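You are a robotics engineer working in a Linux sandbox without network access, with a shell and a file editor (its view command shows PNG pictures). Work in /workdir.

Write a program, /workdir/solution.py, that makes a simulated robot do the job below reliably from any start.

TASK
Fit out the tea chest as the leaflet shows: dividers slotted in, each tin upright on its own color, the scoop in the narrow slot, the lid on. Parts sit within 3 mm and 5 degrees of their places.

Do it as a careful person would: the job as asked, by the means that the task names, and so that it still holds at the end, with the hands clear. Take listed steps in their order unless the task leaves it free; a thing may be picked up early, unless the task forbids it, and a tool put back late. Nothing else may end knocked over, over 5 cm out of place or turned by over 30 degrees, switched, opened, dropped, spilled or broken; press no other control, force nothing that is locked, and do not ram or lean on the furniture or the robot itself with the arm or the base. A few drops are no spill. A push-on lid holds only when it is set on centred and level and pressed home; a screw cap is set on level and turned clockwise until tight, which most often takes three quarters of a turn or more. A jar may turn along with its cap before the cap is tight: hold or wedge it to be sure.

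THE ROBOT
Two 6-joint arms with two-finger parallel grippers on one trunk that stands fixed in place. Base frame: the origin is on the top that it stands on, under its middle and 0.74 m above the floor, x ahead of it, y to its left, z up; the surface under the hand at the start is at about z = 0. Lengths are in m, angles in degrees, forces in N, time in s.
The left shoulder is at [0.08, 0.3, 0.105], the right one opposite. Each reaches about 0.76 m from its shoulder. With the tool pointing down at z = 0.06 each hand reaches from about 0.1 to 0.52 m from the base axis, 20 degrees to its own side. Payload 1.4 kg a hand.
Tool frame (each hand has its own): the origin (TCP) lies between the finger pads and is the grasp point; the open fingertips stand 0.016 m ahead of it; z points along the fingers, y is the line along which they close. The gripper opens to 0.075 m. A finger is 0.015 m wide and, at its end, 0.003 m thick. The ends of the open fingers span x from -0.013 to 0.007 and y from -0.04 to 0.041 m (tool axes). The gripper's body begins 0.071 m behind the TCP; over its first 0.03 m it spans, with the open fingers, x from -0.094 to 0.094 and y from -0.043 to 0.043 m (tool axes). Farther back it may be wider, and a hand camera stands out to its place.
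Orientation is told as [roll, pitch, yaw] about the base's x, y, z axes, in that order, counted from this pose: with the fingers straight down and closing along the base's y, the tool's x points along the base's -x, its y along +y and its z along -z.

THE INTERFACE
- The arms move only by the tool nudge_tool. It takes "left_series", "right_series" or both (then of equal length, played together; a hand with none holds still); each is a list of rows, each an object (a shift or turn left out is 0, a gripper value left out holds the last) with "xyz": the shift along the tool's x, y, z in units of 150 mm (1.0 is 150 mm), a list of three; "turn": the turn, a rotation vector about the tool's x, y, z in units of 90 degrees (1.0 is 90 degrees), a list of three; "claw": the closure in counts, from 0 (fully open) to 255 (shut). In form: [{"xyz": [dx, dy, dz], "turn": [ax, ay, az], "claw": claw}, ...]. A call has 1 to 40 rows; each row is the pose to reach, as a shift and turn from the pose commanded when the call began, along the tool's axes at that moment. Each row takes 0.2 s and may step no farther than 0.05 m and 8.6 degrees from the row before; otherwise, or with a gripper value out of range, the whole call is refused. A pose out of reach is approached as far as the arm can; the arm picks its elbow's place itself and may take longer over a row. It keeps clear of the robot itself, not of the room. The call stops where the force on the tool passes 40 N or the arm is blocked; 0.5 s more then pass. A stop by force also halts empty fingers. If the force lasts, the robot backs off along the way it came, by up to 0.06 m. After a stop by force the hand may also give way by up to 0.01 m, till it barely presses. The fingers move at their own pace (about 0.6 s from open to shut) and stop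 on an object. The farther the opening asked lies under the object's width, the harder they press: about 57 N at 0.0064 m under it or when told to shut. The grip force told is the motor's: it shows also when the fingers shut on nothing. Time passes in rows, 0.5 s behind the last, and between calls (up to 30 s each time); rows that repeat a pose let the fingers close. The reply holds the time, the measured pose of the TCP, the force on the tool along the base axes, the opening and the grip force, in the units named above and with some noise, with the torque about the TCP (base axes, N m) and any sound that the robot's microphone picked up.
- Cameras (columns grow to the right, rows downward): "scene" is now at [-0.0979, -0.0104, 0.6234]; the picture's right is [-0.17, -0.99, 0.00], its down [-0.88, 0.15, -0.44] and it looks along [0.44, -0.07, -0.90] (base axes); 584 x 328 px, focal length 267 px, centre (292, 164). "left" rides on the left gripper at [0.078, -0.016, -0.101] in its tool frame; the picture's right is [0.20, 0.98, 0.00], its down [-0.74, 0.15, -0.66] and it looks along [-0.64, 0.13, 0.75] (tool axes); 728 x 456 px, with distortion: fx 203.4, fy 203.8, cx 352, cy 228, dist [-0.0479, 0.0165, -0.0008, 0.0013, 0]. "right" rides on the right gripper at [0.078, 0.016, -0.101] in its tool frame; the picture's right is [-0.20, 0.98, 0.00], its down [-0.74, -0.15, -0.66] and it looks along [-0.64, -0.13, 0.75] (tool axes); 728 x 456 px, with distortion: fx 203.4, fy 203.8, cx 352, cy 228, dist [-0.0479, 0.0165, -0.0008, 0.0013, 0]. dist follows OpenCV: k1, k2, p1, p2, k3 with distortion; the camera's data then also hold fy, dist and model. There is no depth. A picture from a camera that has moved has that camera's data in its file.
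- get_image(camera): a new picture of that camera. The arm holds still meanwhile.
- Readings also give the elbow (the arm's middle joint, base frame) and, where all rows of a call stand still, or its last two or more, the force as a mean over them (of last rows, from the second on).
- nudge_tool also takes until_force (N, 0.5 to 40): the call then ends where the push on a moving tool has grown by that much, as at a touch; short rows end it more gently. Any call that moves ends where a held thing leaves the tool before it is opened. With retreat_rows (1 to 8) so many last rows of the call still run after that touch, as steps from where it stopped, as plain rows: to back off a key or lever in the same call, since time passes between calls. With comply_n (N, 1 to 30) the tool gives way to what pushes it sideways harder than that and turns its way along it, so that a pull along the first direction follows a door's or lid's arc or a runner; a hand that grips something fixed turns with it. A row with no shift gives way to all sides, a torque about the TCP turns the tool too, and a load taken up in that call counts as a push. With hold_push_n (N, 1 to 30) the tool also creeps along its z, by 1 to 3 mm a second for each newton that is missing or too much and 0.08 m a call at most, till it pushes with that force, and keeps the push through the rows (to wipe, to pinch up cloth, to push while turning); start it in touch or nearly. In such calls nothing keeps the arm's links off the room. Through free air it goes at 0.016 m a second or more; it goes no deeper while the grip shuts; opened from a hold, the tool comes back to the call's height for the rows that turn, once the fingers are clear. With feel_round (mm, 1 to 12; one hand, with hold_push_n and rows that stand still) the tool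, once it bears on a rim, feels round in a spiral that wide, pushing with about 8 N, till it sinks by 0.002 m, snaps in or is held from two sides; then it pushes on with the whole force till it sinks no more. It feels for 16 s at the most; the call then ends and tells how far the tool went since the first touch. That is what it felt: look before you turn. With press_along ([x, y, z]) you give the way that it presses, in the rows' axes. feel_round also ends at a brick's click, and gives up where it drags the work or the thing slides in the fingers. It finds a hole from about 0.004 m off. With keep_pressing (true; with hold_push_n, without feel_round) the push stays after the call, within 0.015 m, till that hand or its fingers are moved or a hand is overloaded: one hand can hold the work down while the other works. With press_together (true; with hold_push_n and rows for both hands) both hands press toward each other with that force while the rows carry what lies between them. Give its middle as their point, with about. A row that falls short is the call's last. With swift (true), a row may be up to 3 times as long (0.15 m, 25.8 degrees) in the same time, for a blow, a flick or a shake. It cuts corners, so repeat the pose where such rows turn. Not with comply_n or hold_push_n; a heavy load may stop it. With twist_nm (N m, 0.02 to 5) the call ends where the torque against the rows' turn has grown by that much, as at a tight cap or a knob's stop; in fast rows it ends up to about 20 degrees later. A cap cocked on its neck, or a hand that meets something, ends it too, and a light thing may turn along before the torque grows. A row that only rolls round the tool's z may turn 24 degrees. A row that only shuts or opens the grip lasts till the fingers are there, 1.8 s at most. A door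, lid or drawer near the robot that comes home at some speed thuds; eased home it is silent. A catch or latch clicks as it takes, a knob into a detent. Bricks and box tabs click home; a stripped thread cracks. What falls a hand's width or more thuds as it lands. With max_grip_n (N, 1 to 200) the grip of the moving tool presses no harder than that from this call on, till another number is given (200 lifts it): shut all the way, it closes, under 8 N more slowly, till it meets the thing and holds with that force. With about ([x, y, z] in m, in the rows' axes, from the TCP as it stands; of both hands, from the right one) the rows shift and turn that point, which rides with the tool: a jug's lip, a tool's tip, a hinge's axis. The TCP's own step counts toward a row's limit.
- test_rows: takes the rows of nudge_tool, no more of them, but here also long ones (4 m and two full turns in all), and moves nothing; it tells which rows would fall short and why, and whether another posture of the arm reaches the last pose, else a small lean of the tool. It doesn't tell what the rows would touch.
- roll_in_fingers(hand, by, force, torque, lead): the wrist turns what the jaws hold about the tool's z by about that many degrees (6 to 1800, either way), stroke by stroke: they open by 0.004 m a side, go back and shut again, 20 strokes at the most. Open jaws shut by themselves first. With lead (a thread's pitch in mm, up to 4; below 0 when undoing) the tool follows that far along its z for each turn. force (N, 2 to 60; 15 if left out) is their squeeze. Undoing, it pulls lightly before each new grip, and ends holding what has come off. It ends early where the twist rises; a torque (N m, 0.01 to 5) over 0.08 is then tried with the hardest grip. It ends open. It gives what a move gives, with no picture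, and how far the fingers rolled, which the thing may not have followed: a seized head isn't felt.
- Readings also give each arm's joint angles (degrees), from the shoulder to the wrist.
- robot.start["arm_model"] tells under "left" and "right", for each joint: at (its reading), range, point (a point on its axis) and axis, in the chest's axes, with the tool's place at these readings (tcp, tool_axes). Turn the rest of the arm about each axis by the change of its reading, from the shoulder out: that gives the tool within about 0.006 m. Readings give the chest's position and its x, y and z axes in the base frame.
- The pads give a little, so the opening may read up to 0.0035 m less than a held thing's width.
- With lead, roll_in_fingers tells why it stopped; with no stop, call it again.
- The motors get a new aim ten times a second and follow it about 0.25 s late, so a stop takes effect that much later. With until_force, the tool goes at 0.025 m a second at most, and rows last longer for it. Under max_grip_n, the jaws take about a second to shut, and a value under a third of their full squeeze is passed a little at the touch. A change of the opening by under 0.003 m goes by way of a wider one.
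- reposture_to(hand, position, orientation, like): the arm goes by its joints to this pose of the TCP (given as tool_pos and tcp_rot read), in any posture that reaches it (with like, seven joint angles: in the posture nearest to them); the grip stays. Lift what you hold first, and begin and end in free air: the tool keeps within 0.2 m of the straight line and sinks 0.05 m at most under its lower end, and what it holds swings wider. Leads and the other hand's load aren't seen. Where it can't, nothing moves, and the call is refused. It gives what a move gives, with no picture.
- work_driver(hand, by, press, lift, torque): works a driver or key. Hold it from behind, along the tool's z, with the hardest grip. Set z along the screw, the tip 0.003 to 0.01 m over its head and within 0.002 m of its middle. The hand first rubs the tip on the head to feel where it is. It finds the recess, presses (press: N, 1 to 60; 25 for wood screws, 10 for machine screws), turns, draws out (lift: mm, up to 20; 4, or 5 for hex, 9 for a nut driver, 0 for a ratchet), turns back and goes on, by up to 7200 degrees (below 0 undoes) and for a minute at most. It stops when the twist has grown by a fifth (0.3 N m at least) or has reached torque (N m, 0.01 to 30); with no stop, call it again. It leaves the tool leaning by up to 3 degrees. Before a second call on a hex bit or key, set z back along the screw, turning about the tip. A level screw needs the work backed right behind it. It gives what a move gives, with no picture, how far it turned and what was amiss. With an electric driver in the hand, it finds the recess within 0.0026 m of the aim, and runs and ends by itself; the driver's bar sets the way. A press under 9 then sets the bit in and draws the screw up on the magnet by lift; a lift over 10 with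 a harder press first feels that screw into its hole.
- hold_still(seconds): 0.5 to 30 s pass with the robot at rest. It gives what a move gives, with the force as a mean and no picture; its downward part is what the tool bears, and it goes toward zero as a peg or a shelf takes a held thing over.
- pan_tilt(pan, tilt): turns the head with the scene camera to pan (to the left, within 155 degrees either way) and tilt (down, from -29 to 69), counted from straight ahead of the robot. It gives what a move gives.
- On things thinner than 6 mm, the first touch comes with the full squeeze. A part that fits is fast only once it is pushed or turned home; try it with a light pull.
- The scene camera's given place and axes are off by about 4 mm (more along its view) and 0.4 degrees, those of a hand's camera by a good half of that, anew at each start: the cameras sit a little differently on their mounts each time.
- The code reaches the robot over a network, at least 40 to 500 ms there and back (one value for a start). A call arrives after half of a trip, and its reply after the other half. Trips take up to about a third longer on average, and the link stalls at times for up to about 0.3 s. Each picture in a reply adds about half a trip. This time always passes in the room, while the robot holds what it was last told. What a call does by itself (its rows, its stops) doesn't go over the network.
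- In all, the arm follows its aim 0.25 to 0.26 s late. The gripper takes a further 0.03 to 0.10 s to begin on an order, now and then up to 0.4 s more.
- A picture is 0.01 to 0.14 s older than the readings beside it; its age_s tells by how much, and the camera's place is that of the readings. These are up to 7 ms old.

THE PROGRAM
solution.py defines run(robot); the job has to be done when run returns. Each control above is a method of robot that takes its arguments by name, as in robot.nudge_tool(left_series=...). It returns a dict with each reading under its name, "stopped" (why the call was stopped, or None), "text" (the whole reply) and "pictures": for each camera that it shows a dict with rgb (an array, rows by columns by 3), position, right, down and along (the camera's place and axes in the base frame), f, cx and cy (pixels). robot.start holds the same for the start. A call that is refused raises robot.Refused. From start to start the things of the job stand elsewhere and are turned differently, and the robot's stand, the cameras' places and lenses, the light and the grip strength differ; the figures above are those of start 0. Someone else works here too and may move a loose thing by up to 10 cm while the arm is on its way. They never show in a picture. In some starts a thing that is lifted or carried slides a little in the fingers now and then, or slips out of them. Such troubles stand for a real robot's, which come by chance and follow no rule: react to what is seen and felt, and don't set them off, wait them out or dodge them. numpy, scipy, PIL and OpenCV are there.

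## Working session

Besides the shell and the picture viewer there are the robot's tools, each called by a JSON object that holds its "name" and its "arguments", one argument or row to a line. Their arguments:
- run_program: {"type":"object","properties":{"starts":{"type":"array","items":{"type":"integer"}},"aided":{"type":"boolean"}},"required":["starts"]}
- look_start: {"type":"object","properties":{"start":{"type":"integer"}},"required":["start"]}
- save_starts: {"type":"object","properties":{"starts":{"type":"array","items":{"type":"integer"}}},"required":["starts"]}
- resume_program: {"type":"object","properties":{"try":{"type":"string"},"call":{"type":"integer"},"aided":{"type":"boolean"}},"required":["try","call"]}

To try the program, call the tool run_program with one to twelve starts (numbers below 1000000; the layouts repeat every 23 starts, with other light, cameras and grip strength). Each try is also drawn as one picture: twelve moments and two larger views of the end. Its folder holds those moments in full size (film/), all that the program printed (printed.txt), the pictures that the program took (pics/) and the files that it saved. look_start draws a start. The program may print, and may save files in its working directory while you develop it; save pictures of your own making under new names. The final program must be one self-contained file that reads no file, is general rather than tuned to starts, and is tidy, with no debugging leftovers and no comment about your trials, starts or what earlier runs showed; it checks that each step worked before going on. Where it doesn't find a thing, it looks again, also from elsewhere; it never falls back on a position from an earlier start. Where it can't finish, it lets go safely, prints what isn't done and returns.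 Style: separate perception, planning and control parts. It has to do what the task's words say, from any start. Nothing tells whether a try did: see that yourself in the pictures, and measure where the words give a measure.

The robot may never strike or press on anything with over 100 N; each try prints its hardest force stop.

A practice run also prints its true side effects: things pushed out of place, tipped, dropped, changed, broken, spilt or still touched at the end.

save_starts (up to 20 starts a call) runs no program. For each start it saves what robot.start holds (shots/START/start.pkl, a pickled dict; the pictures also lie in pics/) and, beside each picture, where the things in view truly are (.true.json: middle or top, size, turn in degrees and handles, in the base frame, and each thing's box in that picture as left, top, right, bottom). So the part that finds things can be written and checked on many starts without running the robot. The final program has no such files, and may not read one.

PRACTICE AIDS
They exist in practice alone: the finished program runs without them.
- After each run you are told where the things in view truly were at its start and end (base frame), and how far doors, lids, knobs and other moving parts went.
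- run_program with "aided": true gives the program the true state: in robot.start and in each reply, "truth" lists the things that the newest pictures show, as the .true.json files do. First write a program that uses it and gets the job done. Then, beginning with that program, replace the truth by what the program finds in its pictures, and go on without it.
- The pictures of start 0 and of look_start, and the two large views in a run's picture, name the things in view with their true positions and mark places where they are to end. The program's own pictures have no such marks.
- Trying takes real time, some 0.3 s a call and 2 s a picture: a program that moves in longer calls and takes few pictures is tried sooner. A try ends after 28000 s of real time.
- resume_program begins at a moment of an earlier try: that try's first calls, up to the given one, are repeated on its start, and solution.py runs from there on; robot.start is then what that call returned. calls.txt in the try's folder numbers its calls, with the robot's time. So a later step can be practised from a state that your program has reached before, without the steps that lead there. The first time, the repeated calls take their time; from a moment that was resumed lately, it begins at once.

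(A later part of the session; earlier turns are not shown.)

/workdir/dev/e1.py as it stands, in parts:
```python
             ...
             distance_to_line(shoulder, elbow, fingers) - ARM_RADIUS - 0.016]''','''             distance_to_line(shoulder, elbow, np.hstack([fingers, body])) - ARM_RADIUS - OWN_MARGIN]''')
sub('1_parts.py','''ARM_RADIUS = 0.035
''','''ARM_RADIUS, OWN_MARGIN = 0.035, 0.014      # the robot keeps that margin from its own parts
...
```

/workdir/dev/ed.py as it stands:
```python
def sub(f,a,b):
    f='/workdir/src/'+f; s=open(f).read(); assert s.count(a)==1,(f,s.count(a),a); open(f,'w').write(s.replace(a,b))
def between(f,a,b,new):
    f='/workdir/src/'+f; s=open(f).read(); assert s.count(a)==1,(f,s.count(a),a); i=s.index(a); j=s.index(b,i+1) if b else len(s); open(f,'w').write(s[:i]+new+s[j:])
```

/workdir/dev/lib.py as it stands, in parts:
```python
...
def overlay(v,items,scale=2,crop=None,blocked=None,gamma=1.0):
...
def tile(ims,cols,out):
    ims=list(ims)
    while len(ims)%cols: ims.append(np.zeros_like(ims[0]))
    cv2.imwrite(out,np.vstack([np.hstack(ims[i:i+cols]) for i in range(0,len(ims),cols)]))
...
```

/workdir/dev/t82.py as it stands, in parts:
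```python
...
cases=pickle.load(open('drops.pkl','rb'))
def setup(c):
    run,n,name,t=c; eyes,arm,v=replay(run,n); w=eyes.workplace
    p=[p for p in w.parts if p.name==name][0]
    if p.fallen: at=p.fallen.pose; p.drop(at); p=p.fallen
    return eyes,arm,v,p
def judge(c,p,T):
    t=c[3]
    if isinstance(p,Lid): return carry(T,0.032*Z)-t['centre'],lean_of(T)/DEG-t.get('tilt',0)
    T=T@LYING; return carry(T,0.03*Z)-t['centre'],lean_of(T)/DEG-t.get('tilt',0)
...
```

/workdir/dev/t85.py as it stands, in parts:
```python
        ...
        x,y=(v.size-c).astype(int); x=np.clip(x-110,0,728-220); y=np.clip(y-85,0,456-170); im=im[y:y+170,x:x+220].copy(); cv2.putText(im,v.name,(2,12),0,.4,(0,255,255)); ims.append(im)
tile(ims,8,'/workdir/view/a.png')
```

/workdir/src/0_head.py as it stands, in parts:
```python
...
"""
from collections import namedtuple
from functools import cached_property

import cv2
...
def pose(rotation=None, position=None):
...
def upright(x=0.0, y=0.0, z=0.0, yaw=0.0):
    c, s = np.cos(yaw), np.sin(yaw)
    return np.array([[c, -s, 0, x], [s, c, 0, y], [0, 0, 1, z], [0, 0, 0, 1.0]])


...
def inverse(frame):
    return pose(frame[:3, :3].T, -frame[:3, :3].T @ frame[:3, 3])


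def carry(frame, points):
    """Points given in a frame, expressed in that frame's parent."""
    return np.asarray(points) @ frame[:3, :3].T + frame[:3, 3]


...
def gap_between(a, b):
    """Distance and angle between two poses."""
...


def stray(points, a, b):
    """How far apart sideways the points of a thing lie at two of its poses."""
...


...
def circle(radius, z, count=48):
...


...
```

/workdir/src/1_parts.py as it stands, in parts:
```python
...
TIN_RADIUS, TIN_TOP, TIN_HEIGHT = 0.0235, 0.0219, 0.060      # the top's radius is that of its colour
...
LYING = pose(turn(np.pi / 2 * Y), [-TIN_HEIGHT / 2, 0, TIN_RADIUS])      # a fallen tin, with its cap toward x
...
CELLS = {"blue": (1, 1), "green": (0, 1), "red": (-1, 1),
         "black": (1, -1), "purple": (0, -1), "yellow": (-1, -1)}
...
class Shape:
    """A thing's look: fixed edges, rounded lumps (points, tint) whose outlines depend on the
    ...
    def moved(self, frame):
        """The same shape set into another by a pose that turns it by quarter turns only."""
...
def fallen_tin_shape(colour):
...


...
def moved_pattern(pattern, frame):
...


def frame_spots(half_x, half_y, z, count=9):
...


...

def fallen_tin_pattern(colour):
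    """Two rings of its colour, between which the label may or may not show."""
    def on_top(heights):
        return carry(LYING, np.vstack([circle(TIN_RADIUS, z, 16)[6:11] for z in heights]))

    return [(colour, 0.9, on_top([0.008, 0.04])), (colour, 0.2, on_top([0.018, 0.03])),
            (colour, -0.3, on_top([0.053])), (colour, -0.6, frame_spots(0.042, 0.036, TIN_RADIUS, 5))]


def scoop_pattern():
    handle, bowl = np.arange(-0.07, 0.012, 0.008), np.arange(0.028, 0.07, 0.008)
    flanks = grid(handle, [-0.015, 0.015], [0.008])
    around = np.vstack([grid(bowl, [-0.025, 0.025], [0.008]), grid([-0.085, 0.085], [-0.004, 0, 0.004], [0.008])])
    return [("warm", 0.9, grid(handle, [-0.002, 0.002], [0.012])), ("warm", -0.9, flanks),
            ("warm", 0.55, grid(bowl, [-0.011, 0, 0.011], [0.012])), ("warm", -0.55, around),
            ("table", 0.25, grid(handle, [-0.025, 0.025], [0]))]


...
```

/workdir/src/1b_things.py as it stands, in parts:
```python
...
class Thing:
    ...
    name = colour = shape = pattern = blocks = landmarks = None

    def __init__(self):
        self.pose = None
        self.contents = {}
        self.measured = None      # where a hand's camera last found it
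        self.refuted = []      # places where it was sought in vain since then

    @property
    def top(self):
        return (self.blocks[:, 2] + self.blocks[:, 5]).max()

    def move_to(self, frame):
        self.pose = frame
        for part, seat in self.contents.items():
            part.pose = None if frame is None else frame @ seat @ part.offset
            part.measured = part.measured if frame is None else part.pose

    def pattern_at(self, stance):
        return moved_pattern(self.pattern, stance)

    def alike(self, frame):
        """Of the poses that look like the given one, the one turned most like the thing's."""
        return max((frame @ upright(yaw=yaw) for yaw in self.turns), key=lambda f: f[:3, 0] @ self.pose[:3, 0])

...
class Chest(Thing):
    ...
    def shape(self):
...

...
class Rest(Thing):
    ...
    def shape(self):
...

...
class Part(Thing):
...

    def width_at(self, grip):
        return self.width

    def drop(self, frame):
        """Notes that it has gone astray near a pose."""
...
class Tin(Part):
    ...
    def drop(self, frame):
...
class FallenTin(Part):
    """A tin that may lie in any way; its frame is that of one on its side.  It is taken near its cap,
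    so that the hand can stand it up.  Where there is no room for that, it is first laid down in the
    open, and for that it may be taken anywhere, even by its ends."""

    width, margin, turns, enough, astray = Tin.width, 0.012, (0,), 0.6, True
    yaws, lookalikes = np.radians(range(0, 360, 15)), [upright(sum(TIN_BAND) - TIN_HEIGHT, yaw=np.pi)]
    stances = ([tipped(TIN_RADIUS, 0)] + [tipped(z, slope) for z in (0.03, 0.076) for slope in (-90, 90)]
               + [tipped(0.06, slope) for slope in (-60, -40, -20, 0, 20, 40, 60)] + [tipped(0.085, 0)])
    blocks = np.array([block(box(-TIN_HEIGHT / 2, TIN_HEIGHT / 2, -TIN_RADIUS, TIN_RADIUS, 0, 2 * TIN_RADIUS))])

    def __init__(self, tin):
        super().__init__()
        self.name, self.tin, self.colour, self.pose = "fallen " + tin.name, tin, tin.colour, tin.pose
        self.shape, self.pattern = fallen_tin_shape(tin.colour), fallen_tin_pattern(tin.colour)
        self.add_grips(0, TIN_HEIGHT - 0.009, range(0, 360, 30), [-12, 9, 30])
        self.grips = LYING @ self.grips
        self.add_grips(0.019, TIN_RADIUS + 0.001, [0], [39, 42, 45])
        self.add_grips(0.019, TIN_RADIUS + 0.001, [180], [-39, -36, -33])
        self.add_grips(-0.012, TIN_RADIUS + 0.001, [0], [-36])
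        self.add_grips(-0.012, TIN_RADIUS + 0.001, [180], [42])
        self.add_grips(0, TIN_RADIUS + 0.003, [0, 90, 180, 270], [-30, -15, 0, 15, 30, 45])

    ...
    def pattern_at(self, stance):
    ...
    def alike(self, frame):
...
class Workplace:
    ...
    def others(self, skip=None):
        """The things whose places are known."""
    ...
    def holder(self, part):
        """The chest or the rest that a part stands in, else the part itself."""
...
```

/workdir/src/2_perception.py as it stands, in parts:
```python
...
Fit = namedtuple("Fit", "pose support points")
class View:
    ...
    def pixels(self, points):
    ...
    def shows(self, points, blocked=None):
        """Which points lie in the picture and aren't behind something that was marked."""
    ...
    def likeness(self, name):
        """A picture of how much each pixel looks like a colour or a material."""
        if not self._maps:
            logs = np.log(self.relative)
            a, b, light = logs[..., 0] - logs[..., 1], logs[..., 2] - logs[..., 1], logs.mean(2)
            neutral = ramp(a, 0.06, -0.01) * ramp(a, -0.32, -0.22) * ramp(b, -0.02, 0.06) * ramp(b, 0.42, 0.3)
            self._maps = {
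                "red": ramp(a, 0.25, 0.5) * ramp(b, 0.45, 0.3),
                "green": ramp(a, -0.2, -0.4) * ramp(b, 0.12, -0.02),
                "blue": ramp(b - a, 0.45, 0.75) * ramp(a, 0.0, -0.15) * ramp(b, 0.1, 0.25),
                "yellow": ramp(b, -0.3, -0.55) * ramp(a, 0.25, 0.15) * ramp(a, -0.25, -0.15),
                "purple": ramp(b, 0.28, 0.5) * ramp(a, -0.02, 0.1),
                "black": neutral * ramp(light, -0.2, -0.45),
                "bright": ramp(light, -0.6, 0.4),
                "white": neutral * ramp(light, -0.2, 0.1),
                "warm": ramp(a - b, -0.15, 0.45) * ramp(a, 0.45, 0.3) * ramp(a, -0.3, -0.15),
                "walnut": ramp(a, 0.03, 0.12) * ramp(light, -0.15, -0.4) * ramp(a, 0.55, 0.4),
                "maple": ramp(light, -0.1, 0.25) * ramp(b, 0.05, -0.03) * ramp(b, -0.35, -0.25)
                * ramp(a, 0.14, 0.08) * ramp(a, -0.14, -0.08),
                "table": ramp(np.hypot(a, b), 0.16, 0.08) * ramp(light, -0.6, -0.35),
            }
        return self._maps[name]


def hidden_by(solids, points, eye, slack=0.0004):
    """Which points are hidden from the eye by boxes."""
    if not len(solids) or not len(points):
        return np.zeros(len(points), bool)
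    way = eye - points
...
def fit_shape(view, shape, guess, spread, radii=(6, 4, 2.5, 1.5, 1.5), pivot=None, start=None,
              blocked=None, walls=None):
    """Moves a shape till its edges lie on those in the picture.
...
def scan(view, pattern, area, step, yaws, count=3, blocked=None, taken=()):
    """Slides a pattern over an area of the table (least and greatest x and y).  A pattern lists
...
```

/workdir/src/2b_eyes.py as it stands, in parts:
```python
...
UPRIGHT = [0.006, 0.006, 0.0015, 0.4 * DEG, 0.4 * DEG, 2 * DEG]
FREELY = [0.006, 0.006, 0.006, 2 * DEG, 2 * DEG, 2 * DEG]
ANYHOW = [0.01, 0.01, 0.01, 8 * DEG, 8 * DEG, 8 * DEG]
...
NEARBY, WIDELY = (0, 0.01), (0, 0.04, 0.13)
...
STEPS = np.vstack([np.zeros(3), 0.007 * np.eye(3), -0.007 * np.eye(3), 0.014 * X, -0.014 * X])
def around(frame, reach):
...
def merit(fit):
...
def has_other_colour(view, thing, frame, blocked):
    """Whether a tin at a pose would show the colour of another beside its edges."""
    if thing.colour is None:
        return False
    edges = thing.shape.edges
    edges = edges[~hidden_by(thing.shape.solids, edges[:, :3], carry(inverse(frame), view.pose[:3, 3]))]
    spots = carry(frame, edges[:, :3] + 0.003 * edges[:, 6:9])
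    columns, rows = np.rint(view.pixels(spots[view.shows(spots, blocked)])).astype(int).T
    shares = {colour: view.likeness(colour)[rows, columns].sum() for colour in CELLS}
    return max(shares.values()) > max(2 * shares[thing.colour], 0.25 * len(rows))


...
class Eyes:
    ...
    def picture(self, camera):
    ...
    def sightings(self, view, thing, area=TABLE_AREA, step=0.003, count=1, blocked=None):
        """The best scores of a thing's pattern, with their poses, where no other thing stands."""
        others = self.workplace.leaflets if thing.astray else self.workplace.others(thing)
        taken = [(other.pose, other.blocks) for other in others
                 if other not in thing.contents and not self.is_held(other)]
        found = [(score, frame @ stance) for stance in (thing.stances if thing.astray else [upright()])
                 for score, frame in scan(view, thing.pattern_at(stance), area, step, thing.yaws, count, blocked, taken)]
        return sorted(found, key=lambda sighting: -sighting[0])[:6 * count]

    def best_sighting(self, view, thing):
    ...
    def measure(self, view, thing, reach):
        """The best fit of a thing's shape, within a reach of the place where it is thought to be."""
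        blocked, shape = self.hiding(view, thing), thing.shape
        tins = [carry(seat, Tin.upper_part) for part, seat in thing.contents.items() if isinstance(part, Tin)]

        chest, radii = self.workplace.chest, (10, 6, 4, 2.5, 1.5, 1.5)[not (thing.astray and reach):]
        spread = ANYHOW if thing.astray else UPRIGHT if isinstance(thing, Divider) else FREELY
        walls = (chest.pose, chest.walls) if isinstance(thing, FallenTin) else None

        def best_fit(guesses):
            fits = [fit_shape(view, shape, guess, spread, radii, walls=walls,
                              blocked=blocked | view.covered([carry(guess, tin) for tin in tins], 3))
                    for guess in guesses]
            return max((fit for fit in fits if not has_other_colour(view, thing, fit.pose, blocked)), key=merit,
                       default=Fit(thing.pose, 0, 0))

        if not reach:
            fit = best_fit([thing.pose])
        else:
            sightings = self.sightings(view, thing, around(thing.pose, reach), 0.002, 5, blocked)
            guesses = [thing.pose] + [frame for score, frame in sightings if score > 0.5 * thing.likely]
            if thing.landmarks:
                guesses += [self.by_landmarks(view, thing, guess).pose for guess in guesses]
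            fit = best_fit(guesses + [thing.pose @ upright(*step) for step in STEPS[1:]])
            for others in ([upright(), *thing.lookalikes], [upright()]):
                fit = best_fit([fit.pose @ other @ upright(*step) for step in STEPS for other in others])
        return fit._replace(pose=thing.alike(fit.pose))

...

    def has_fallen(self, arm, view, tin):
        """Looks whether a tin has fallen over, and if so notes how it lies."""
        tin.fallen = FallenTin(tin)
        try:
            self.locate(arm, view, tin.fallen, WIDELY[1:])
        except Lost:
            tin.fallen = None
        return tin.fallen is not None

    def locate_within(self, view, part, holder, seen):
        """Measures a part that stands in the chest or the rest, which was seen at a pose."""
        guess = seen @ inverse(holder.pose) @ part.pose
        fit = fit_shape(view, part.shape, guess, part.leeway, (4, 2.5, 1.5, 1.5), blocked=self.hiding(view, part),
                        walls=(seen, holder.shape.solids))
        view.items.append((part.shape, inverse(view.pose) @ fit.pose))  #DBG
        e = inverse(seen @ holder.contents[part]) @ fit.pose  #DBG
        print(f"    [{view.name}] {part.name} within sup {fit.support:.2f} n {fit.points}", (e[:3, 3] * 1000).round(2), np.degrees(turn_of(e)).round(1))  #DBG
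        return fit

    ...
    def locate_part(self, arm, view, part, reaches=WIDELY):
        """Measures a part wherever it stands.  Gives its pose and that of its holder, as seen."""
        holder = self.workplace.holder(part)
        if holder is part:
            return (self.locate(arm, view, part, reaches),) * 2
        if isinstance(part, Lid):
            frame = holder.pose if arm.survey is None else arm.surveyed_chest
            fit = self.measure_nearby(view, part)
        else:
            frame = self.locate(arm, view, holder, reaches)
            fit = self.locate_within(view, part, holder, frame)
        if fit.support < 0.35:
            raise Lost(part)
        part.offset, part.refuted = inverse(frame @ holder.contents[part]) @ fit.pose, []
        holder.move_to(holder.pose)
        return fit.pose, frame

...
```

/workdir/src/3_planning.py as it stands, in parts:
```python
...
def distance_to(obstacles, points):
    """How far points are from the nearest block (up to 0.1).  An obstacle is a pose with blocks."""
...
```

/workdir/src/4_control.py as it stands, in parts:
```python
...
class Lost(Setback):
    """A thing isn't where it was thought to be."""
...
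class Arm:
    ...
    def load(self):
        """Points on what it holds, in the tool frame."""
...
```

```bash
cd /workdir/dev; cp -r /workdir/src /tmp/src_bak14; cat > /tmp/e.py <<'EOF'
from ed import *
between('1_parts.py','def fallen_tin_pattern(colour):','def scoop_pattern():','''def fallen_tin_pattern(colour, frame):
    """What shows from above of a tin at a pose: two rings of its colour, between which the label
    may or may not show, and one of its ends."""
    up, side, rise = frame[2, :2], np.linalg.norm(frame[2, :2]), frame[2, 2]

    def band(*heights):
        spots = np.vstack([circle(TIN_RADIUS, z, 16) for z in heights])
        return spots[spots[:, :2] @ up > 0.5 * side * TIN_RADIUS - 1e-9]

    share, label = (side + 0.25) / (side + 0.25 + 0.8 * max(rise, 0)), circle(0.002, TIN_HEIGHT, 3)
    pattern = [(colour, 0.9 * share, band(0.008, 0.041)), (colour, 0.2 * share, band(0.018, 0.03)),
               (colour, -0.3, band(0.053))]
    if rise > 0.1:
        pattern += [(colour, 1.1 * (1 - share), circle(0.018, TIN_HEIGHT, 12)),
                    (colour, -0.3 * (1 - share), label), ("bright", 0.2 * (1 - share), label)]
    if rise < -0.1:
        pattern.append((colour, 0.4 * rise, circle(0.014, 0, 8)))
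    surroundings = frame_spots(side * TIN_HEIGHT / 2 + abs(rise) * TIN_RADIUS + 0.012, 0.036, 0, 5)
    return moved_pattern(pattern, frame) + [(colour, -0.6, carry(frame, TIN_HEIGHT / 2 * Z) + surroundings)]


def tin_spots(heights, end, radii):
    """Spots round a fallen tin's side and on its top (end 1) or foot (end -1), with the ways they face."""
    spots = [circle(TIN_RADIUS, z, 24) for z in heights] + [circle(r, TIN_HEIGHT * (end > 0), 12) for r in radii]
    ways = [circle(1, 0, 24)] * len(heights) + [circle(0, end, 12)] * len(radii)
    return carry(LYING, np.vstack(spots)), np.vstack(ways) @ LYING[:3, :3].T


''')
sub('1b_things.py','''    def move_to(self, frame):
        self.pose = frame
''','''    @property
    def searches(self):
        """The stances in which it is sought, each with its pattern and yaws."""
        return [(stance, moved_pattern(self.pattern, stance), self.yaws)
                for stance in (self.stances if self.astray else [upright()])]

    def move_to(self, frame):
        self.pose = frame
''')
sub('1b_things.py','''    def pattern_at(self, stance):
        return moved_pattern(self.pattern, stance)

''','')
sub('1b_things.py','''    def pattern_at(self, stance):
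        return self.tin.pattern_at(stance @ LYING) if stance[2, 0] > 0.99 else super().pattern_at(stance)

''','')
sub('1b_things.py','''    def width_at(self, grip):
        return TIN_HEIGHT if''','''    @property
    def searches(self):
        return [(stance, fallen_tin_pattern(self.colour, stance @ LYING),
                 self.yaws if abs(stance[2, 0]) < 0.99 else [0]) for stance in self.stances]

    def width_at(self, grip):
        return TIN_HEIGHT if''')
sub('1b_things.py','''        self.shape, self.pattern = fallen_tin_shape(tin.colour), fallen_tin_pattern(tin.colour)
''','''        self.shape = fallen_tin_shape(tin.colour)
        self.landmarks = Shape([self.shape.edges], self.shape.lumps[1:2], self.shape.solids)      # without the steel
''')
sub('1b_things.py','''    width, margin, turns, enough, astray = Tin.width, 0.012, (0,), 0.6, True
''','''    width, margin, turns, astray = Tin.width, 0.012, (0,), True
    coloured, bare = tin_spots([0.008, 0.041], 1, [0.019]), tin_spots([0.049, 0.055], -1, [0.008, 0.017])
    skin, core = (carry(LYING, np.vstack([circle(TIN_RADIUS - inset, z, 16)
                                          for z in np.linspace(inset, TIN_HEIGHT - inset, 7)])) for inset in (0, 0.01))
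''') if False else None
sub('1b_things.py','''    width, margin, turns, enough, astray = Tin.width, 0.012, (0,), 0.6, True
''','''    width, margin, turns, astray = Tin.width, 0.012, (0,), True
    coloured, bare = tin_spots([0.008, 0.041], 1, [0.019]), tin_spots([0.049, 0.055], -1, [0.008, 0.017])
    skin, core = tin_shell(0), tin_shell(0.01)
''')
sub('1_parts.py','''def scoop_pattern():''','''def tin_shell(depth):
    """Points that lie that deep in a fallen tin."""
    heights = np.linspace(depth, TIN_HEIGHT - depth, 7)
    return carry(LYING, np.vstack([circle(TIN_RADIUS - depth, z, 16) for z in heights]))


def scoop_pattern():''')
sub('2b_eyes.py','''        found = [(score, frame @ stance) for stance in (thing.stances if thing.astray else [upright()])
                 for score, frame in scan(view, thing.pattern_at(stance), area, step, thing.yaws, count, blocked, taken)]
        return sorted(found, key=lambda sighting: -sighting[0])[:6 * count]
''','''        found = [(score, frame @ stance) for stance, pattern, yaws in thing.searches
                 for score, frame in scan(view, pattern, area, step, yaws, count, blocked, taken)]
        return sorted(found, key=lambda sighting: -sighting[0])[:8 * count]
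''')
sub('2b_eyes.py','''
        chest, radii = self.workplace.chest, (10, 6, 4, 2.5, 1.5, 1.5)[not (thing.astray and reach):]
        spread = ANYHOW if thing.astray else UPRIGHT if isinstance(thing, Divider) else FREELY
        walls = (chest.pose, chest.walls) if isinstance(thing, FallenTin) else None

        def best_fit(guesses):
            fits = [fit_shape(view, shape, guess, spread, radii, walls=walls,
''','''        radii = (10, 6, 4, 2.5, 1.5, 1.5)[not (thing.astray and reach):]
        spread = ANYHOW if thing.astray else UPRIGHT if isinstance(thing, Divider) else FREELY

        def best_fit(guesses):
            fits = [fit_shape(view, shape, guess, spread, radii,
''')
between('2b_eyes.py','    def has_fallen(self, arm, view, tin):','    def locate_within(','''    def could_lie(self, view, fallen, frame, walls):
        """Whether a tin at a pose lies on something but not in it, and shows its colour only where it should."""
        eye, back, obstacles = view.pose[:3, 3], inverse(walls[0]), self.workplace.obstacles(fallen)

        def room(points):
            points = carry(frame, points)
            return min(distance_to(obstacles, points).min(), points[:, 2].min())

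        def colour_at(spots, ways):
            spots = carry(frame, spots)
            facing = ((eye - spots) * (ways @ frame[:3, :3].T)).sum(1) > 0.25 * np.linalg.norm(eye - spots, axis=1)
            spots = spots[facing & view.shows(spots) & ~hidden_by(walls[1], carry(back, spots), carry(back, eye))]
            return view.share(fallen.colour, spots)

        return (colour_at(*fallen.coloured) > 0.45 and colour_at(*fallen.bare) < 0.6
                and room(fallen.skin) < 0.008 and room(fallen.core) > 0)

    def locate_fallen(self, arm, view, fallen, reaches):
        """Measures a tin that may lie anyhow, after the chest, in or on which it may lie."""
        chest = self.workplace.chest
        seen = chest.pose
        if reaches != NEARBY and gap_between(chest.pose, fallen.pose)[0] < 0.25:
            with suppress(Lost):
                seen = self.locate(arm, view, chest)
        walls = seen, chest.walls

        def best_fit(guesses):
            rough = [fit_shape(view, fallen.landmarks, guess, ANYHOW, (10, 6, 4, 2.5), walls=walls) for guess in guesses]
            fits = [fit_shape(view, fallen.shape, fit.pose, ANYHOW, (4, 2.5, 1.5, 1.5), walls=walls) for fit in rough]
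            return max((fit for fit in fits if self.could_lie(view, fallen, fit.pose, walls)), key=merit,
                       default=Fit(fallen.pose, 0, 0))

        fit = best_fit([fallen.pose @ upright(*step) for step in STEPS])
        if reaches != NEARBY and not (fallen.is_found and merit(fit) > 30):
            sightings = self.sightings(view, fallen, around(fallen.pose, 0.16), count=6)
            fit = max(fit, best_fit([frame for _, frame in sightings]), key=merit)
            fit = max(fit, best_fit([fit.pose @ other @ upright(*step) for step in STEPS
                                     for other in (upright(), *fallen.lookalikes)]), key=merit)
        confirmed = fallen.is_found and stray(fallen.core, fallen.alike(fit.pose), fallen.pose) < 0.012
        print(f"    [{view.name}] {fallen.name} sup {fit.support:.2f} n {fit.points} merit {merit(fit):.0f}", (carry(fit.pose, TIN_RADIUS * Z) * 1000).round(), round(np.degrees(np.arcsin(fit.pose[2, 0]))), confirmed)  #DBG
        view.items.append((fallen.shape, inverse(view.pose) @ fit.pose)) if hasattr(view, "items") else None  #DBG
        self.last_fit = fit  #DBG
        if merit(fit) < (12 if confirmed else 22):
            raise Lost(fallen)
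        fallen.pose = fallen.measured = fallen.alike(fit.pose)
        fallen.is_found, fallen.refuted = True, []
        return fallen.pose

    def has_fallen(self, arm, view, tin):
        """Looks whether a tin has fallen over, and if so notes how it lies."""
        tin.drop(tin.pose)
        try:
            self.locate_fallen(arm, view, tin.fallen, WIDELY)
        except Lost:
            tin.fallen = None
        return tin.fallen is not None

''')
sub('2b_eyes.py','''        holder = self.workplace.holder(part)
        if holder is part:
            return (self.locate(arm, view, part, reaches),) * 2
''','''        holder = self.workplace.holder(part)
        if holder is part:
            locate = self.locate_fallen if isinstance(part, FallenTin) else self.locate
            return (locate(arm, view, part, reaches),) * 2
''')
sub('1b_things.py','''    width, margin, turns, astray = Tin.width, 0.012, (0,), True
''','''    width, margin, turns, astray, is_found = Tin.width, 0.012, (0,), True, False
''')
sub('0_head.py','''from collections import namedtuple
''','''from collections import namedtuple
from contextlib import suppress
''')
sub('2_perception.py','''        return self._maps[name]
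''','''        return self._maps[name]

    def share(self, name, points):
        """The mean of a likeness at points that lie in the picture."""
        columns, rows = np.rint(self.pixels(points)).astype(int).T
        return self.likeness(name)[rows, columns].sum() / max(1, len(points))
''')
sub('2b_eyes.py','''    columns, rows = np.rint(view.pixels(spots[view.shows(spots, blocked)])).astype(int).T
    shares = {colour: view.likeness(colour)[rows, columns].sum() for colour in CELLS}
    return max(shares.values()) > max(2 * shares[thing.colour], 0.25 * len(rows))
''','''    shares = {colour: view.share(colour, spots[view.shows(spots, blocked)]) for colour in CELLS}
    return max(shares.values()) > max(2 * shares[thing.colour], 0.25)
''')
EOF
PYTHONPATH=.:$PYTHONPATH python3 /tmp/e.py; cat ed.py; cat debug.py
cat > t87.py <<'EOF'
from t82 import *
import io,contextlib
def one(i):
    c=cases[i]; eyes,arm,v,p=setup(c); t0=time.time()
    d0=np.linalg.norm(p.pose[:2,3]-c[3]['centre'][:2])
    with contextlib.redirect_stdout(io.StringIO()):
        try: eyes.locate_part(arm,v,p); ok=True
        except Lost: ok=False
    f=eyes.last_fit; d,a=judge(c,p,f.pose); good=np.linalg.norm(d)<0.016 and abs(a)<12
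    return i,ok,good,f,d,a,d0,time.time()-t0,bool(v.shows(np.array([c[3]['centre']]))[0])
if __name__=='__main__':
    sel=[i for i,c in enumerate(cases) if c[2]!='lid']
    R=Pool(2).map(one,sel); pickle.dump([(r[0],r[1],r[2],tuple(r[3])) for r in R],open('/tmp/R.pkl','wb'))
    last=None; line=''
    for i,ok,good,f,d,a,d0,dt,sh in R:
        c=cases[i]
        if (c[0],c[2])!=last:
            if line: print(line)
            line=f"{i:3d} {c[0][-3:]} {c[2][:6]:6s} z{c[3]['centre'][2]*1000:3.0f} t{c[3].get('tilt',0):3d} d{d0*1000:3.0f} |"; last=(c[0],c[2])
        line+=f" {('ok ' if good else 'BAD') if ok else ('-- ' if not good else 'low')}{' ' if sh else 'x'}{f.support:.2f}/{merit(f):3.0f}"
    print(line); print('ok',sum(r[1] and r[2] for r in R),'BAD',sum(r[1] and not r[2] for r in R),'lost',sum(not r[1] for r in R),'time',np.mean([r[-2] for r in R]).round(1))
EOF
time python3 t87.py
```

```text
def sub(f,a,b):
    f='/workdir/src/'+f; s=open(f).read(); assert s.count(a)==1,(f,s.count(a),a); open(f,'w').write(s.replace(a,b))
def between(f,a,b,new):
    f='/workdir/src/'+f; s=open(f).read(); assert s.count(a)==1,(f,s.count(a),a); i=s.index(a); j=s.index(b,i+1) if b else len(s); open(f,'w').write(s[:i]+new+s[j:])
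"""dev wrapper: runs the src program with logging and overlays"""
import lib, time, traceback, os, pickle
from lib import *
from harness import Spy
def go(robot, main=None):
    out0=sys.stdout; sys.stdout=open("trace.txt","w",buffering=1)
    spy=Spy(robot); os.makedirs('ov',exist_ok=True); t0=time.time()
    pic0=Eyes.picture
    def picture(self,camera):
        p=self.robot.get_image(camera=camera)['pictures'][camera]; v=View(p); v.pic=p; v.cam=camera; v.name=f'{spy._n:03d}'; v.items=[]; return v
    Eyes.picture=picture
    last={}
    hv0=Eyes.hand_view
    def hand_view(self,arm):
        v=hv0(self,arm); rs=[o.robot for o in (self,*self.arms.values())]
        for o in (self,*self.arms.values()): o.robot=None
        ov,self.overview=self.overview,None
        pickle.dump((self,arm.side,{k:x for k,x in v.pic.items() if k!='rgb'}),open(f'ov/{v.name}.pkl','wb'))
        self.overview=ov
        for o in (self,*self.arms.values()): o.robot=spy
        return v
    Eyes.hand_view=hand_view
    def flush():
        v=last.pop('v',None)
        if v is not None and v.items:
            cv2.imwrite(f'ov/{v.name}.jpg',overlay(v,v.items,2,blocked=v.blocked),[1,88])
    def add(v,shape,T):
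        if last.get('v') is not v: flush()
        last['v']=v; v.items.append((shape,T))
    m0=Eyes.measure
    def measure(self,view,thing,reach):
        f=m0(self,view,thing,reach); add(view,thing.shape,f.pose@np.eye(4)); view.items[-1]=(thing.shape,inverse(view.pose)@f.pose)
        d=inverse(thing.pose)@f.pose
        print(f'    [{view.name}] {thing.name} r{reach} sup {f.support:.2f} n {f.points} d',(d[:3,3]*1000).round(1),np.degrees(turn_of(d)).round(1)); return f
    Eyes.measure=measure
    w0=Eyes.locate_within
    def locate_within(self,view,*a):
        if last.get('v') is not view: flush()
        last['v']=view; return w0(self,view,*a)
    Eyes.locate_within=locate_within
    h0=Eyes.locate_held
    def locate_held(self,arm,view,*a,**k):
        try: return h0(self,arm,view,*a,**k)
        finally: add(view,arm.part.shape,inverse(view.pose)@arm.tool@arm.held)
    Eyes.locate_held=locate_held
    ov0=overlay
    def flush():
        v=last.pop('v',None)
        if v is not None and v.items:
            cv2.imwrite(f'ov/{v.name}.jpg',ov0(v,[(s,v.pose@T) for s,T in v.items],2),[1,88])
    try: (main or lib.run)(spy)
    except Exception: traceback.print_exc(file=sys.stdout)
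    flush(); print("real time",round(time.time()-t0)); sys.stdout=out0

def resumed(robot,run,n):
    """the job as it was when hand picture n was taken"""
    eyes,arm,v=replay(run,n)
    job=Job.__new__(Job); job.eyes=eyes; job.workplace=eyes.workplace; job.chest=eyes.workplace.chest; job.arms=eyes.arms
    for o in (eyes,*eyes.arms.values()): o.robot=robot
    job.planner=Planner(job.workplace,{s:a.linkage for s,a in eyes.arms.items()},lambda p: eyes.overview is None or eyes.is_bare(p))
    robot.start={'pictures':{arm.name:v.pic for arm in eyes.arms.values()}}
    return job,arm
  0 219 black  z 30 t180 d130 | --  0.00/  0 --  0.00/  0 --  0.00/  0 --  0.29/  4
  4 219 red ti z 30 t  0 d125 | ok  0.80/ 75 ok x0.75/ 24 -- x0.37/  5 ok  0.80/ 81
  8 219 purple z 62 t 33 d  2 | ok  0.70/ 60 ok  0.80/ 86 ok  0.74/ 69 ok  0.75/ 71
 12 220 purple z 30 t  0 d113 | ok  0.63/ 40 ok  0.63/ 29 -- x0.00/  0 ok  0.55/ 26
 16 220 black  z 30 t  0 d131 | --  0.43/  9 --  0.42/ 11 -- x0.37/  5 --  0.42/ 12
 20 220 yellow z 30 t  0 d 55 | --  0.15/  1 --  0.23/  2 --  0.25/  2 --  0.31/  3
 28 221 black  z 23 t 89 d106 | ok  0.73/ 40 low 0.49/ 13 -- x0.44/ 10 --  0.49/ 21
 32 221 purple z 23 t 89 d133 | -- x0.57/  8 ok  0.66/ 31 -- x0.00/  0 ok  0.75/ 28
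 40 222 green  z 23 t 89 d238 | ok  0.79/ 66 --  0.31/  4 ok  0.81/ 70 -- x0.26/  1
 44 222 red ti z 23 t 89 d130 | ok  0.71/ 49 ok  0.75/ 53 ok  0.60/ 31 ok  0.69/ 46
 48 222 black  z 57 t125 d 55 | BAD 0.55/ 23 low 0.48/ 13 BAD 0.55/ 22 --  0.49/ 12
 56 223 black  z 23 t 89 d 64 | --  0.41/ 10 --  0.35/  8 low 0.56/ 21 --  0.37/  6
 60 223 blue t z 30 t  0 d138 | -- x0.00/  0 -- x0.00/  0 --  0.42/  7 ok  0.64/ 32
 64 223 green  z 76 t  0 d 25 | ok  0.70/ 52 ok  0.69/ 50 ok  0.85/ 63 ok  0.62/ 35
 72 224 black  z 57 t 53 d  4 | ok  0.54/ 25 --  0.51/ 17 ok  0.80/ 84 ok  0.65/ 43
 76 224 red ti z 60 t 47 d 12 | ok  0.61/ 35 ok  0.69/ 62 ok  0.68/ 58 ok  0.84/ 76
 80 224 purple z 65 t 68 d 17 | ok  0.83/ 97 ok  0.78/ 68 ok  0.71/ 48 ok  0.68/ 42
 84 225 black  z 60 t136 d119 | --  0.26/  2 --  0.30/  5 BAD 0.57/ 27 --  0.43/  8
 88 225 purple z 66 t 64 d 59 | ok  0.68/ 39 ok  0.68/ 56 ok  0.70/ 42 ok  0.69/ 58
 96 226 purple z 65 t 49 d 65 | ok  0.76/ 49 ok  0.60/ 39 ok  0.77/ 54 ok  0.62/ 44
100 226 black  z 61 t 89 d 79 | --  0.48/ 14 ok  0.74/ 66 --  0.31/  4 --  0.43/  7
104 226 yellow z 57 t 47 d 59 | ok  0.73/ 68 lowx0.62/ 17 ok  0.67/ 39 ok  0.71/ 64
112 227 black  z 23 t 89 d104 | -- x0.41/ 13 ok  0.81/ 68 ok  0.57/ 26 ok  0.68/ 39
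116 227 red ti z 23 t 89 d113 | ok  0.84/ 68 ok  0.79/ 61 -- x0.31/  2 ok x0.88/ 53
120 227 purple z 65 t126 d 47 | ok  0.82/ 63 ok  0.76/ 55 ok  0.73/ 43 ok  0.73/ 37
128 228 purple z 60 t 38 d 66 | ok  0.66/ 53 ok  0.55/ 26 low 0.60/ 18 ok  0.66/ 29
132 228 black  z 23 t 89 d136 | low 0.61/ 13 --  0.24/  3 ok  0.83/ 48 ok  0.75/ 41
140 229 black  z 30 t180 d174 | --  0.00/  0 --  0.42/  9 -- x0.40/  5 --  0.00/  0
144 229 blue t z 30 t  0 d 75 | low 0.51/ 20 -- x0.46/  5 ok  0.60/ 26 low 0.52/ 21
148 229 green  z 57 t 47 d  7 | ok  0.72/ 62 ok  0.68/ 54 ok  0.65/ 48 ok  0.66/ 50
156 230 blue t z 57 t 45 d  6 | ok  0.71/ 63 ok  0.75/ 69 ok  0.83/ 90 ok  0.74/ 49
160 230 green  z 76 t  0 d 76 | ok  0.68/ 43 BAD 0.63/ 23 ok  0.76/ 65 ok  0.71/ 51
164 230 red ti z 57 t 50 d 73 | BAD 0.83/ 58 ok  0.84/ 78 ok  0.77/ 67 ok  0.70/ 57
ok 77 BAD 5 lost 50 time 5.6
real	6m20.802s
user	12m21.578s
sys	0m0.267s
```

```bash
cd /workdir/dev; cat > t88.py <<'EOF'
from t82 import *
R={r[0]:r for r in pickle.load(open('/tmp/R.pkl','rb'))}; ims=[]
for i in map(int,sys.argv[1].split(',')):
    eyes,arm,v,p=setup(cases[i]); f=Fit(*R[i][3]); v.name=f'{i} {f.support:.2f}/{f.points}'
    c=v.pixels(np.array([cases[i][3]['centre']]))[0]; im=overlay(v,[(p.shape,f.pose)] if f.points else [],2)
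    x,y=((v.size-c)*2).astype(int); x=np.clip(x-160,0,1456-320); y=np.clip(y-130,0,912-260); im=im[y:y+260,x:x+320].copy(); cv2.putText(im,v.name,(2,12),0,.5,(0,255,255)); ims.append(im)
tile(ims,5,'/workdir/view/a.png')
EOF
python3 t88.py 20,21,23,16,19,12,144,147,161,164,0,3,48,86,140,56,57,59,101,103
```

```text
(no output)
```

View /workdir/view/a.png

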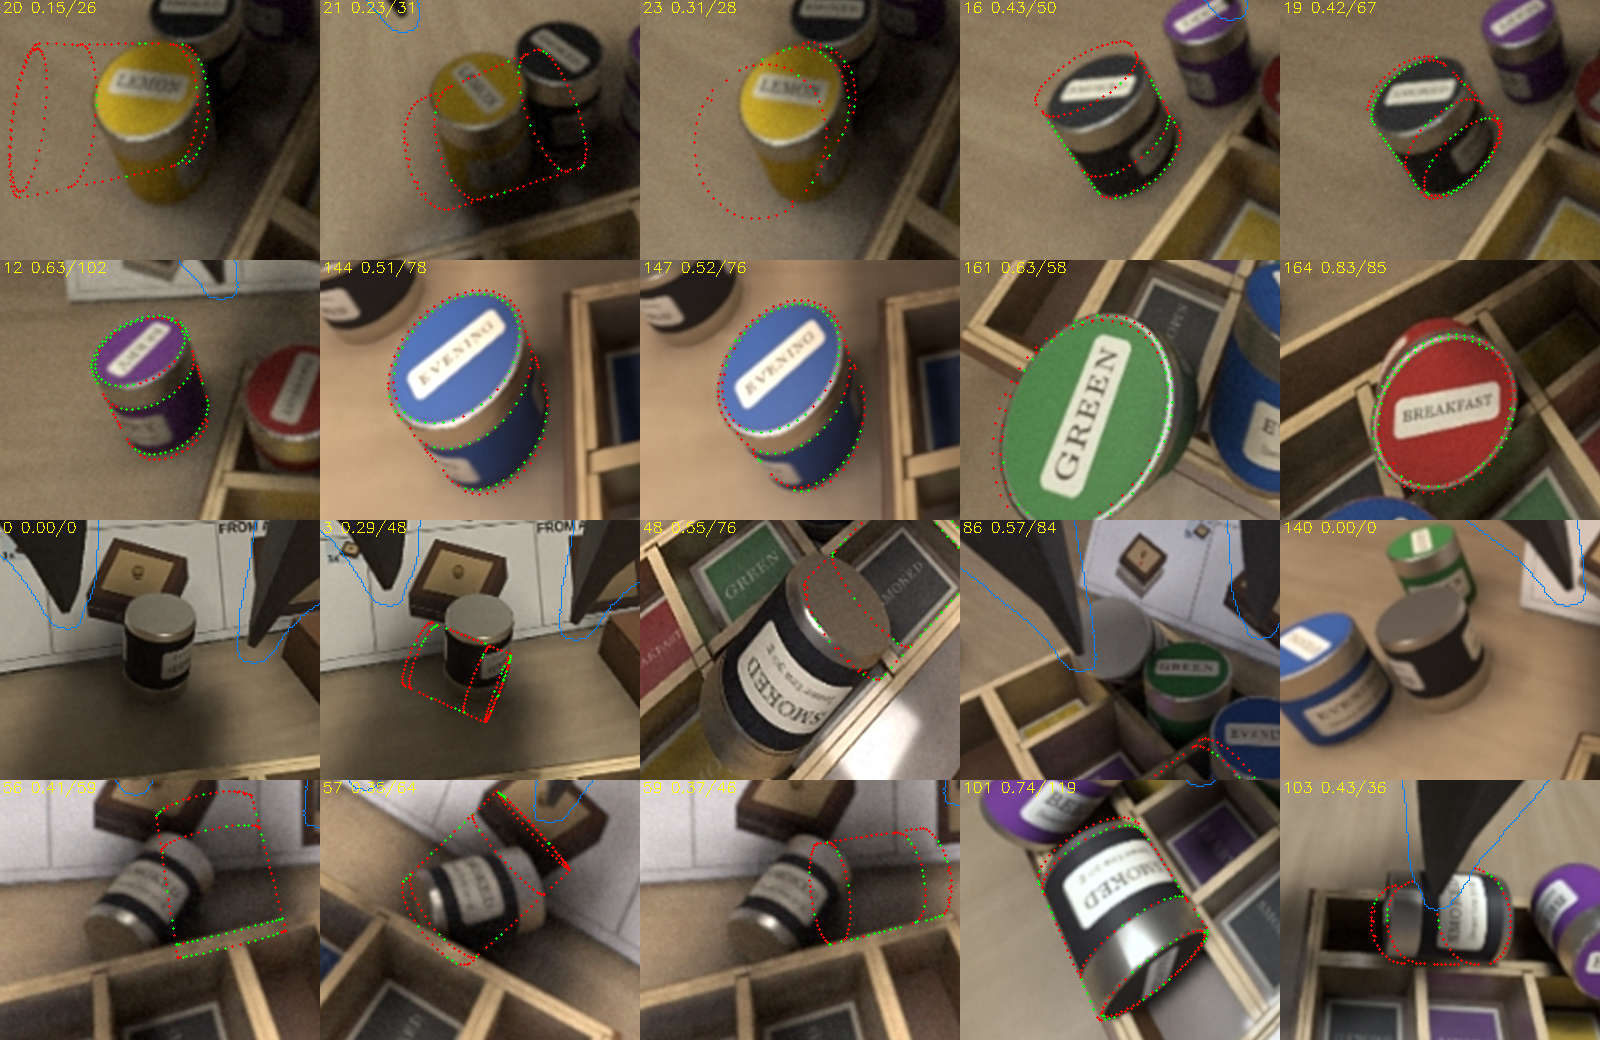

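```bash
cd /workdir/dev; cat > /tmp/e.py <<'EOF'
from ed import *
sub('1b_things.py','''        return [(stance, fallen_tin_pattern(self.colour, stance @ LYING),
                 self.yaws if abs(stance[2, 0]) < 0.99 else [0]) for stance in self.stances]
''','''        return [(stance, moved_pattern(self.tin.pattern, stance @ LYING), Tin.yaws) if stance[2, 0] > 0.99 else
                (stance, fallen_tin_pattern(self.colour, stance @ LYING), self.yaws if stance[2, 0] > -0.99 else [0])
                for stance in self.stances]
''')
sub('1b_things.py','''        self.landmarks = Shape([self.shape.edges], self.shape.lumps[1:2], self.shape.solids)      # without the steel
''','')
sub('1b_things.py','''    def width_at(self, grip):
        return TIN_HEIGHT if''','''    def shapes_at(self, frame):
        """The shapes for a rough and a fine fit near a pose.  Its steel shows too faintly for the first."""
        if frame[2, 0] > 0.99:
            return [self.tin.shape.moved(LYING)] * 2
        return [Shape([self.shape.edges], self.shape.lumps[1:2], self.shape.solids), self.shape]

    def width_at(self, grip):
        return TIN_HEIGHT if''')
sub('2b_eyes.py','''            rough = [fit_shape(view, fallen.landmarks, guess, ANYHOW, (10, 6, 4, 2.5), walls=walls) for guess in guesses]
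            fits = [fit_shape(view, fallen.shape, fit.pose, ANYHOW, (4, 2.5, 1.5, 1.5), walls=walls) for fit in rough]
            return max((fit for fit in fits if self.could_lie(view, fallen, fit.pose, walls)), key=merit,
                       default=Fit(fallen.pose, 0, 0))
''','''            fits = [Fit(guess, 0, 0) for guess in guesses]
            for stage, radii in enumerate([(10, 6, 4, 2.5), (4, 2.5, 1.5, 1.5)]):
                fits = [fit_shape(view, fallen.shapes_at(fit.pose)[stage], fit.pose, ANYHOW, radii, walls=walls)
                        for fit in fits]
            return next((fit for fit in sorted(fits, key=merit, reverse=True)
                         if self.could_lie(view, fallen, fit.pose, walls)), Fit(fallen.pose, 0, 0))
''')
sub('2b_eyes.py','''        eye, back, obstacles = view.pose[:3, 3], inverse(walls[0]), self.workplace.obstacles(fallen)

        def room(points):
            points = carry(frame, points)
            return min(distance_to(obstacles, points).min(), points[:, 2].min())
''','''        eye, back, chest = view.pose[:3, 3], inverse(walls[0]), self.workplace.chest

        def room(points, things):
            points = carry(frame, points)
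            return min(distance_to([(thing.pose, thing.blocks) for thing in things], points).min(), points[:, 2].min())
''')
sub('2b_eyes.py','''                and room(fallen.skin) < 0.008 and room(fallen.core) > 0)
''','''                and room(fallen.skin, self.workplace.others(fallen)) < 0.008
                and room(fallen.core, [chest, *chest.contents]) > 0)
''')
EOF
PYTHONPATH=.:$PYTHONPATH python3 /tmp/e.py; time python3 t87.py
```

```text
  0 219 black  z 30 t180 d130 | --  0.00/  0 --  0.00/  0 --  0.00/  0 --  0.29/  4
  4 219 red ti z 30 t  0 d125 | ok  0.93/ 74 lowx0.82/ 21 -- x0.37/  5 ok  0.79/ 78
  8 219 purple z 62 t 33 d  2 | ok  0.70/ 60 ok  0.80/ 86 ok  0.74/ 69 ok  0.75/ 71
 12 220 purple z 30 t  0 d113 | ok  0.83/ 54 ok  0.92/ 56 -- x0.00/  0 ok  0.81/ 50
 16 220 black  z 30 t  0 d131 | --  0.43/  9 --  0.42/ 11 -- x0.37/  5 --  0.42/ 12
 20 220 yellow z 30 t  0 d 55 | ok  0.82/ 51 ok  0.83/ 54 ok  1.00/ 57 ok  0.83/ 53
 28 221 black  z 23 t 89 d106 | ok  0.73/ 40 low 0.49/ 13 -- x0.44/ 10 --  0.49/ 21
 32 221 purple z 23 t 89 d133 | -- x0.59/  9 ok  0.66/ 31 -- x0.00/  0 ok  0.75/ 28
 40 222 green  z 23 t 89 d238 | ok  0.79/ 66 --  0.31/  4 ok  0.81/ 70 -- x0.00/  0
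 44 222 red ti z 23 t 89 d130 | ok  0.71/ 49 ok  0.75/ 53 ok  0.60/ 31 ok  0.69/ 46
 48 222 black  z 57 t125 d 55 | BAD 0.55/ 23 low 0.48/ 13 BAD 0.55/ 22 --  0.49/ 12
 56 223 black  z 23 t 89 d 64 | --  0.41/ 10 --  0.35/  8 ok  0.83/ 65 --  0.37/  6
 60 223 blue t z 30 t  0 d138 | -- x0.00/  0 -- x0.00/  0 --  0.42/  7 ok  0.77/ 36
 64 223 green  z 76 t  0 d 25 | ok  0.81/ 49 ok  0.79/ 45 ok  0.84/ 61 ok  0.77/ 42
 72 224 black  z 57 t 53 d  4 | ok  0.54/ 25 --  0.51/ 17 ok  0.80/ 84 ok  0.65/ 43
 76 224 red ti z 60 t 47 d 12 | ok  0.61/ 35 ok  0.69/ 62 ok  0.68/ 58 ok  0.84/ 76
 80 224 purple z 65 t 68 d 17 | ok  0.83/ 97 ok  0.78/ 68 ok  0.71/ 48 ok  0.68/ 42
 84 225 black  z 60 t136 d119 | --  0.26/  2 --  0.30/  5 BAD 0.57/ 27 --  0.43/  8
 88 225 purple z 66 t 64 d 59 | --  0.48/  8 ok  0.68/ 56 ok  0.69/ 38 ok  0.69/ 58
 96 226 purple z 65 t 49 d 65 | ok  0.76/ 49 ok  0.60/ 39 ok  0.77/ 54 ok  0.62/ 44
100 226 black  z 61 t 89 d 79 | --  0.48/ 14 ok  0.74/ 66 ok  0.64/ 32 --  0.43/  7
104 226 yellow z 57 t 47 d 59 | ok  0.73/ 68 -- x0.61/  6 ok  0.67/ 39 ok  0.71/ 64
112 227 black  z 23 t 89 d104 | -- x0.41/ 13 ok  0.81/ 68 ok  0.57/ 26 ok  0.68/ 39
116 227 red ti z 23 t 89 d113 | ok  0.84/ 68 ok  0.79/ 61 -- x0.00/  0 ok x0.88/ 53
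120 227 purple z 65 t126 d 47 | ok  0.82/ 63 ok  0.76/ 55 ok  0.73/ 43 ok  0.73/ 37
128 228 purple z 60 t 38 d 66 | ok  0.64/ 48 ok  0.55/ 26 low 0.60/ 18 ok  0.66/ 29
132 228 black  z 23 t 89 d136 | low 0.61/ 13 --  0.24/  3 ok  0.83/ 48 ok  0.75/ 41
140 229 black  z 30 t180 d174 | --  0.00/  0 --  0.42/  9 -- x0.40/  5 --  0.00/  0
144 229 blue t z 30 t  0 d 75 | ok  0.80/ 48 lowx1.00/ 20 ok  0.74/ 35 ok  0.78/ 44
148 229 green  z 57 t 47 d  7 | ok  0.72/ 62 ok  0.67/ 53 ok  0.65/ 48 ok  0.66/ 51
156 230 blue t z 57 t 45 d  6 | ok  0.71/ 63 ok  0.75/ 69 ok  0.83/ 90 ok  0.74/ 49
160 230 green  z 76 t  0 d 76 | ok  0.78/ 44 ok  0.78/ 37 ok  0.80/ 48 ok  0.75/ 36
164 230 red ti z 57 t 50 d 73 | BAD 0.83/ 58 ok  0.84/ 78 ok  0.77/ 67 ok  0.70/ 57
ok 84 BAD 4 lost 44 time 5.5
real	6m10.585s
user	12m2.099s
sys	0m0.324s
```

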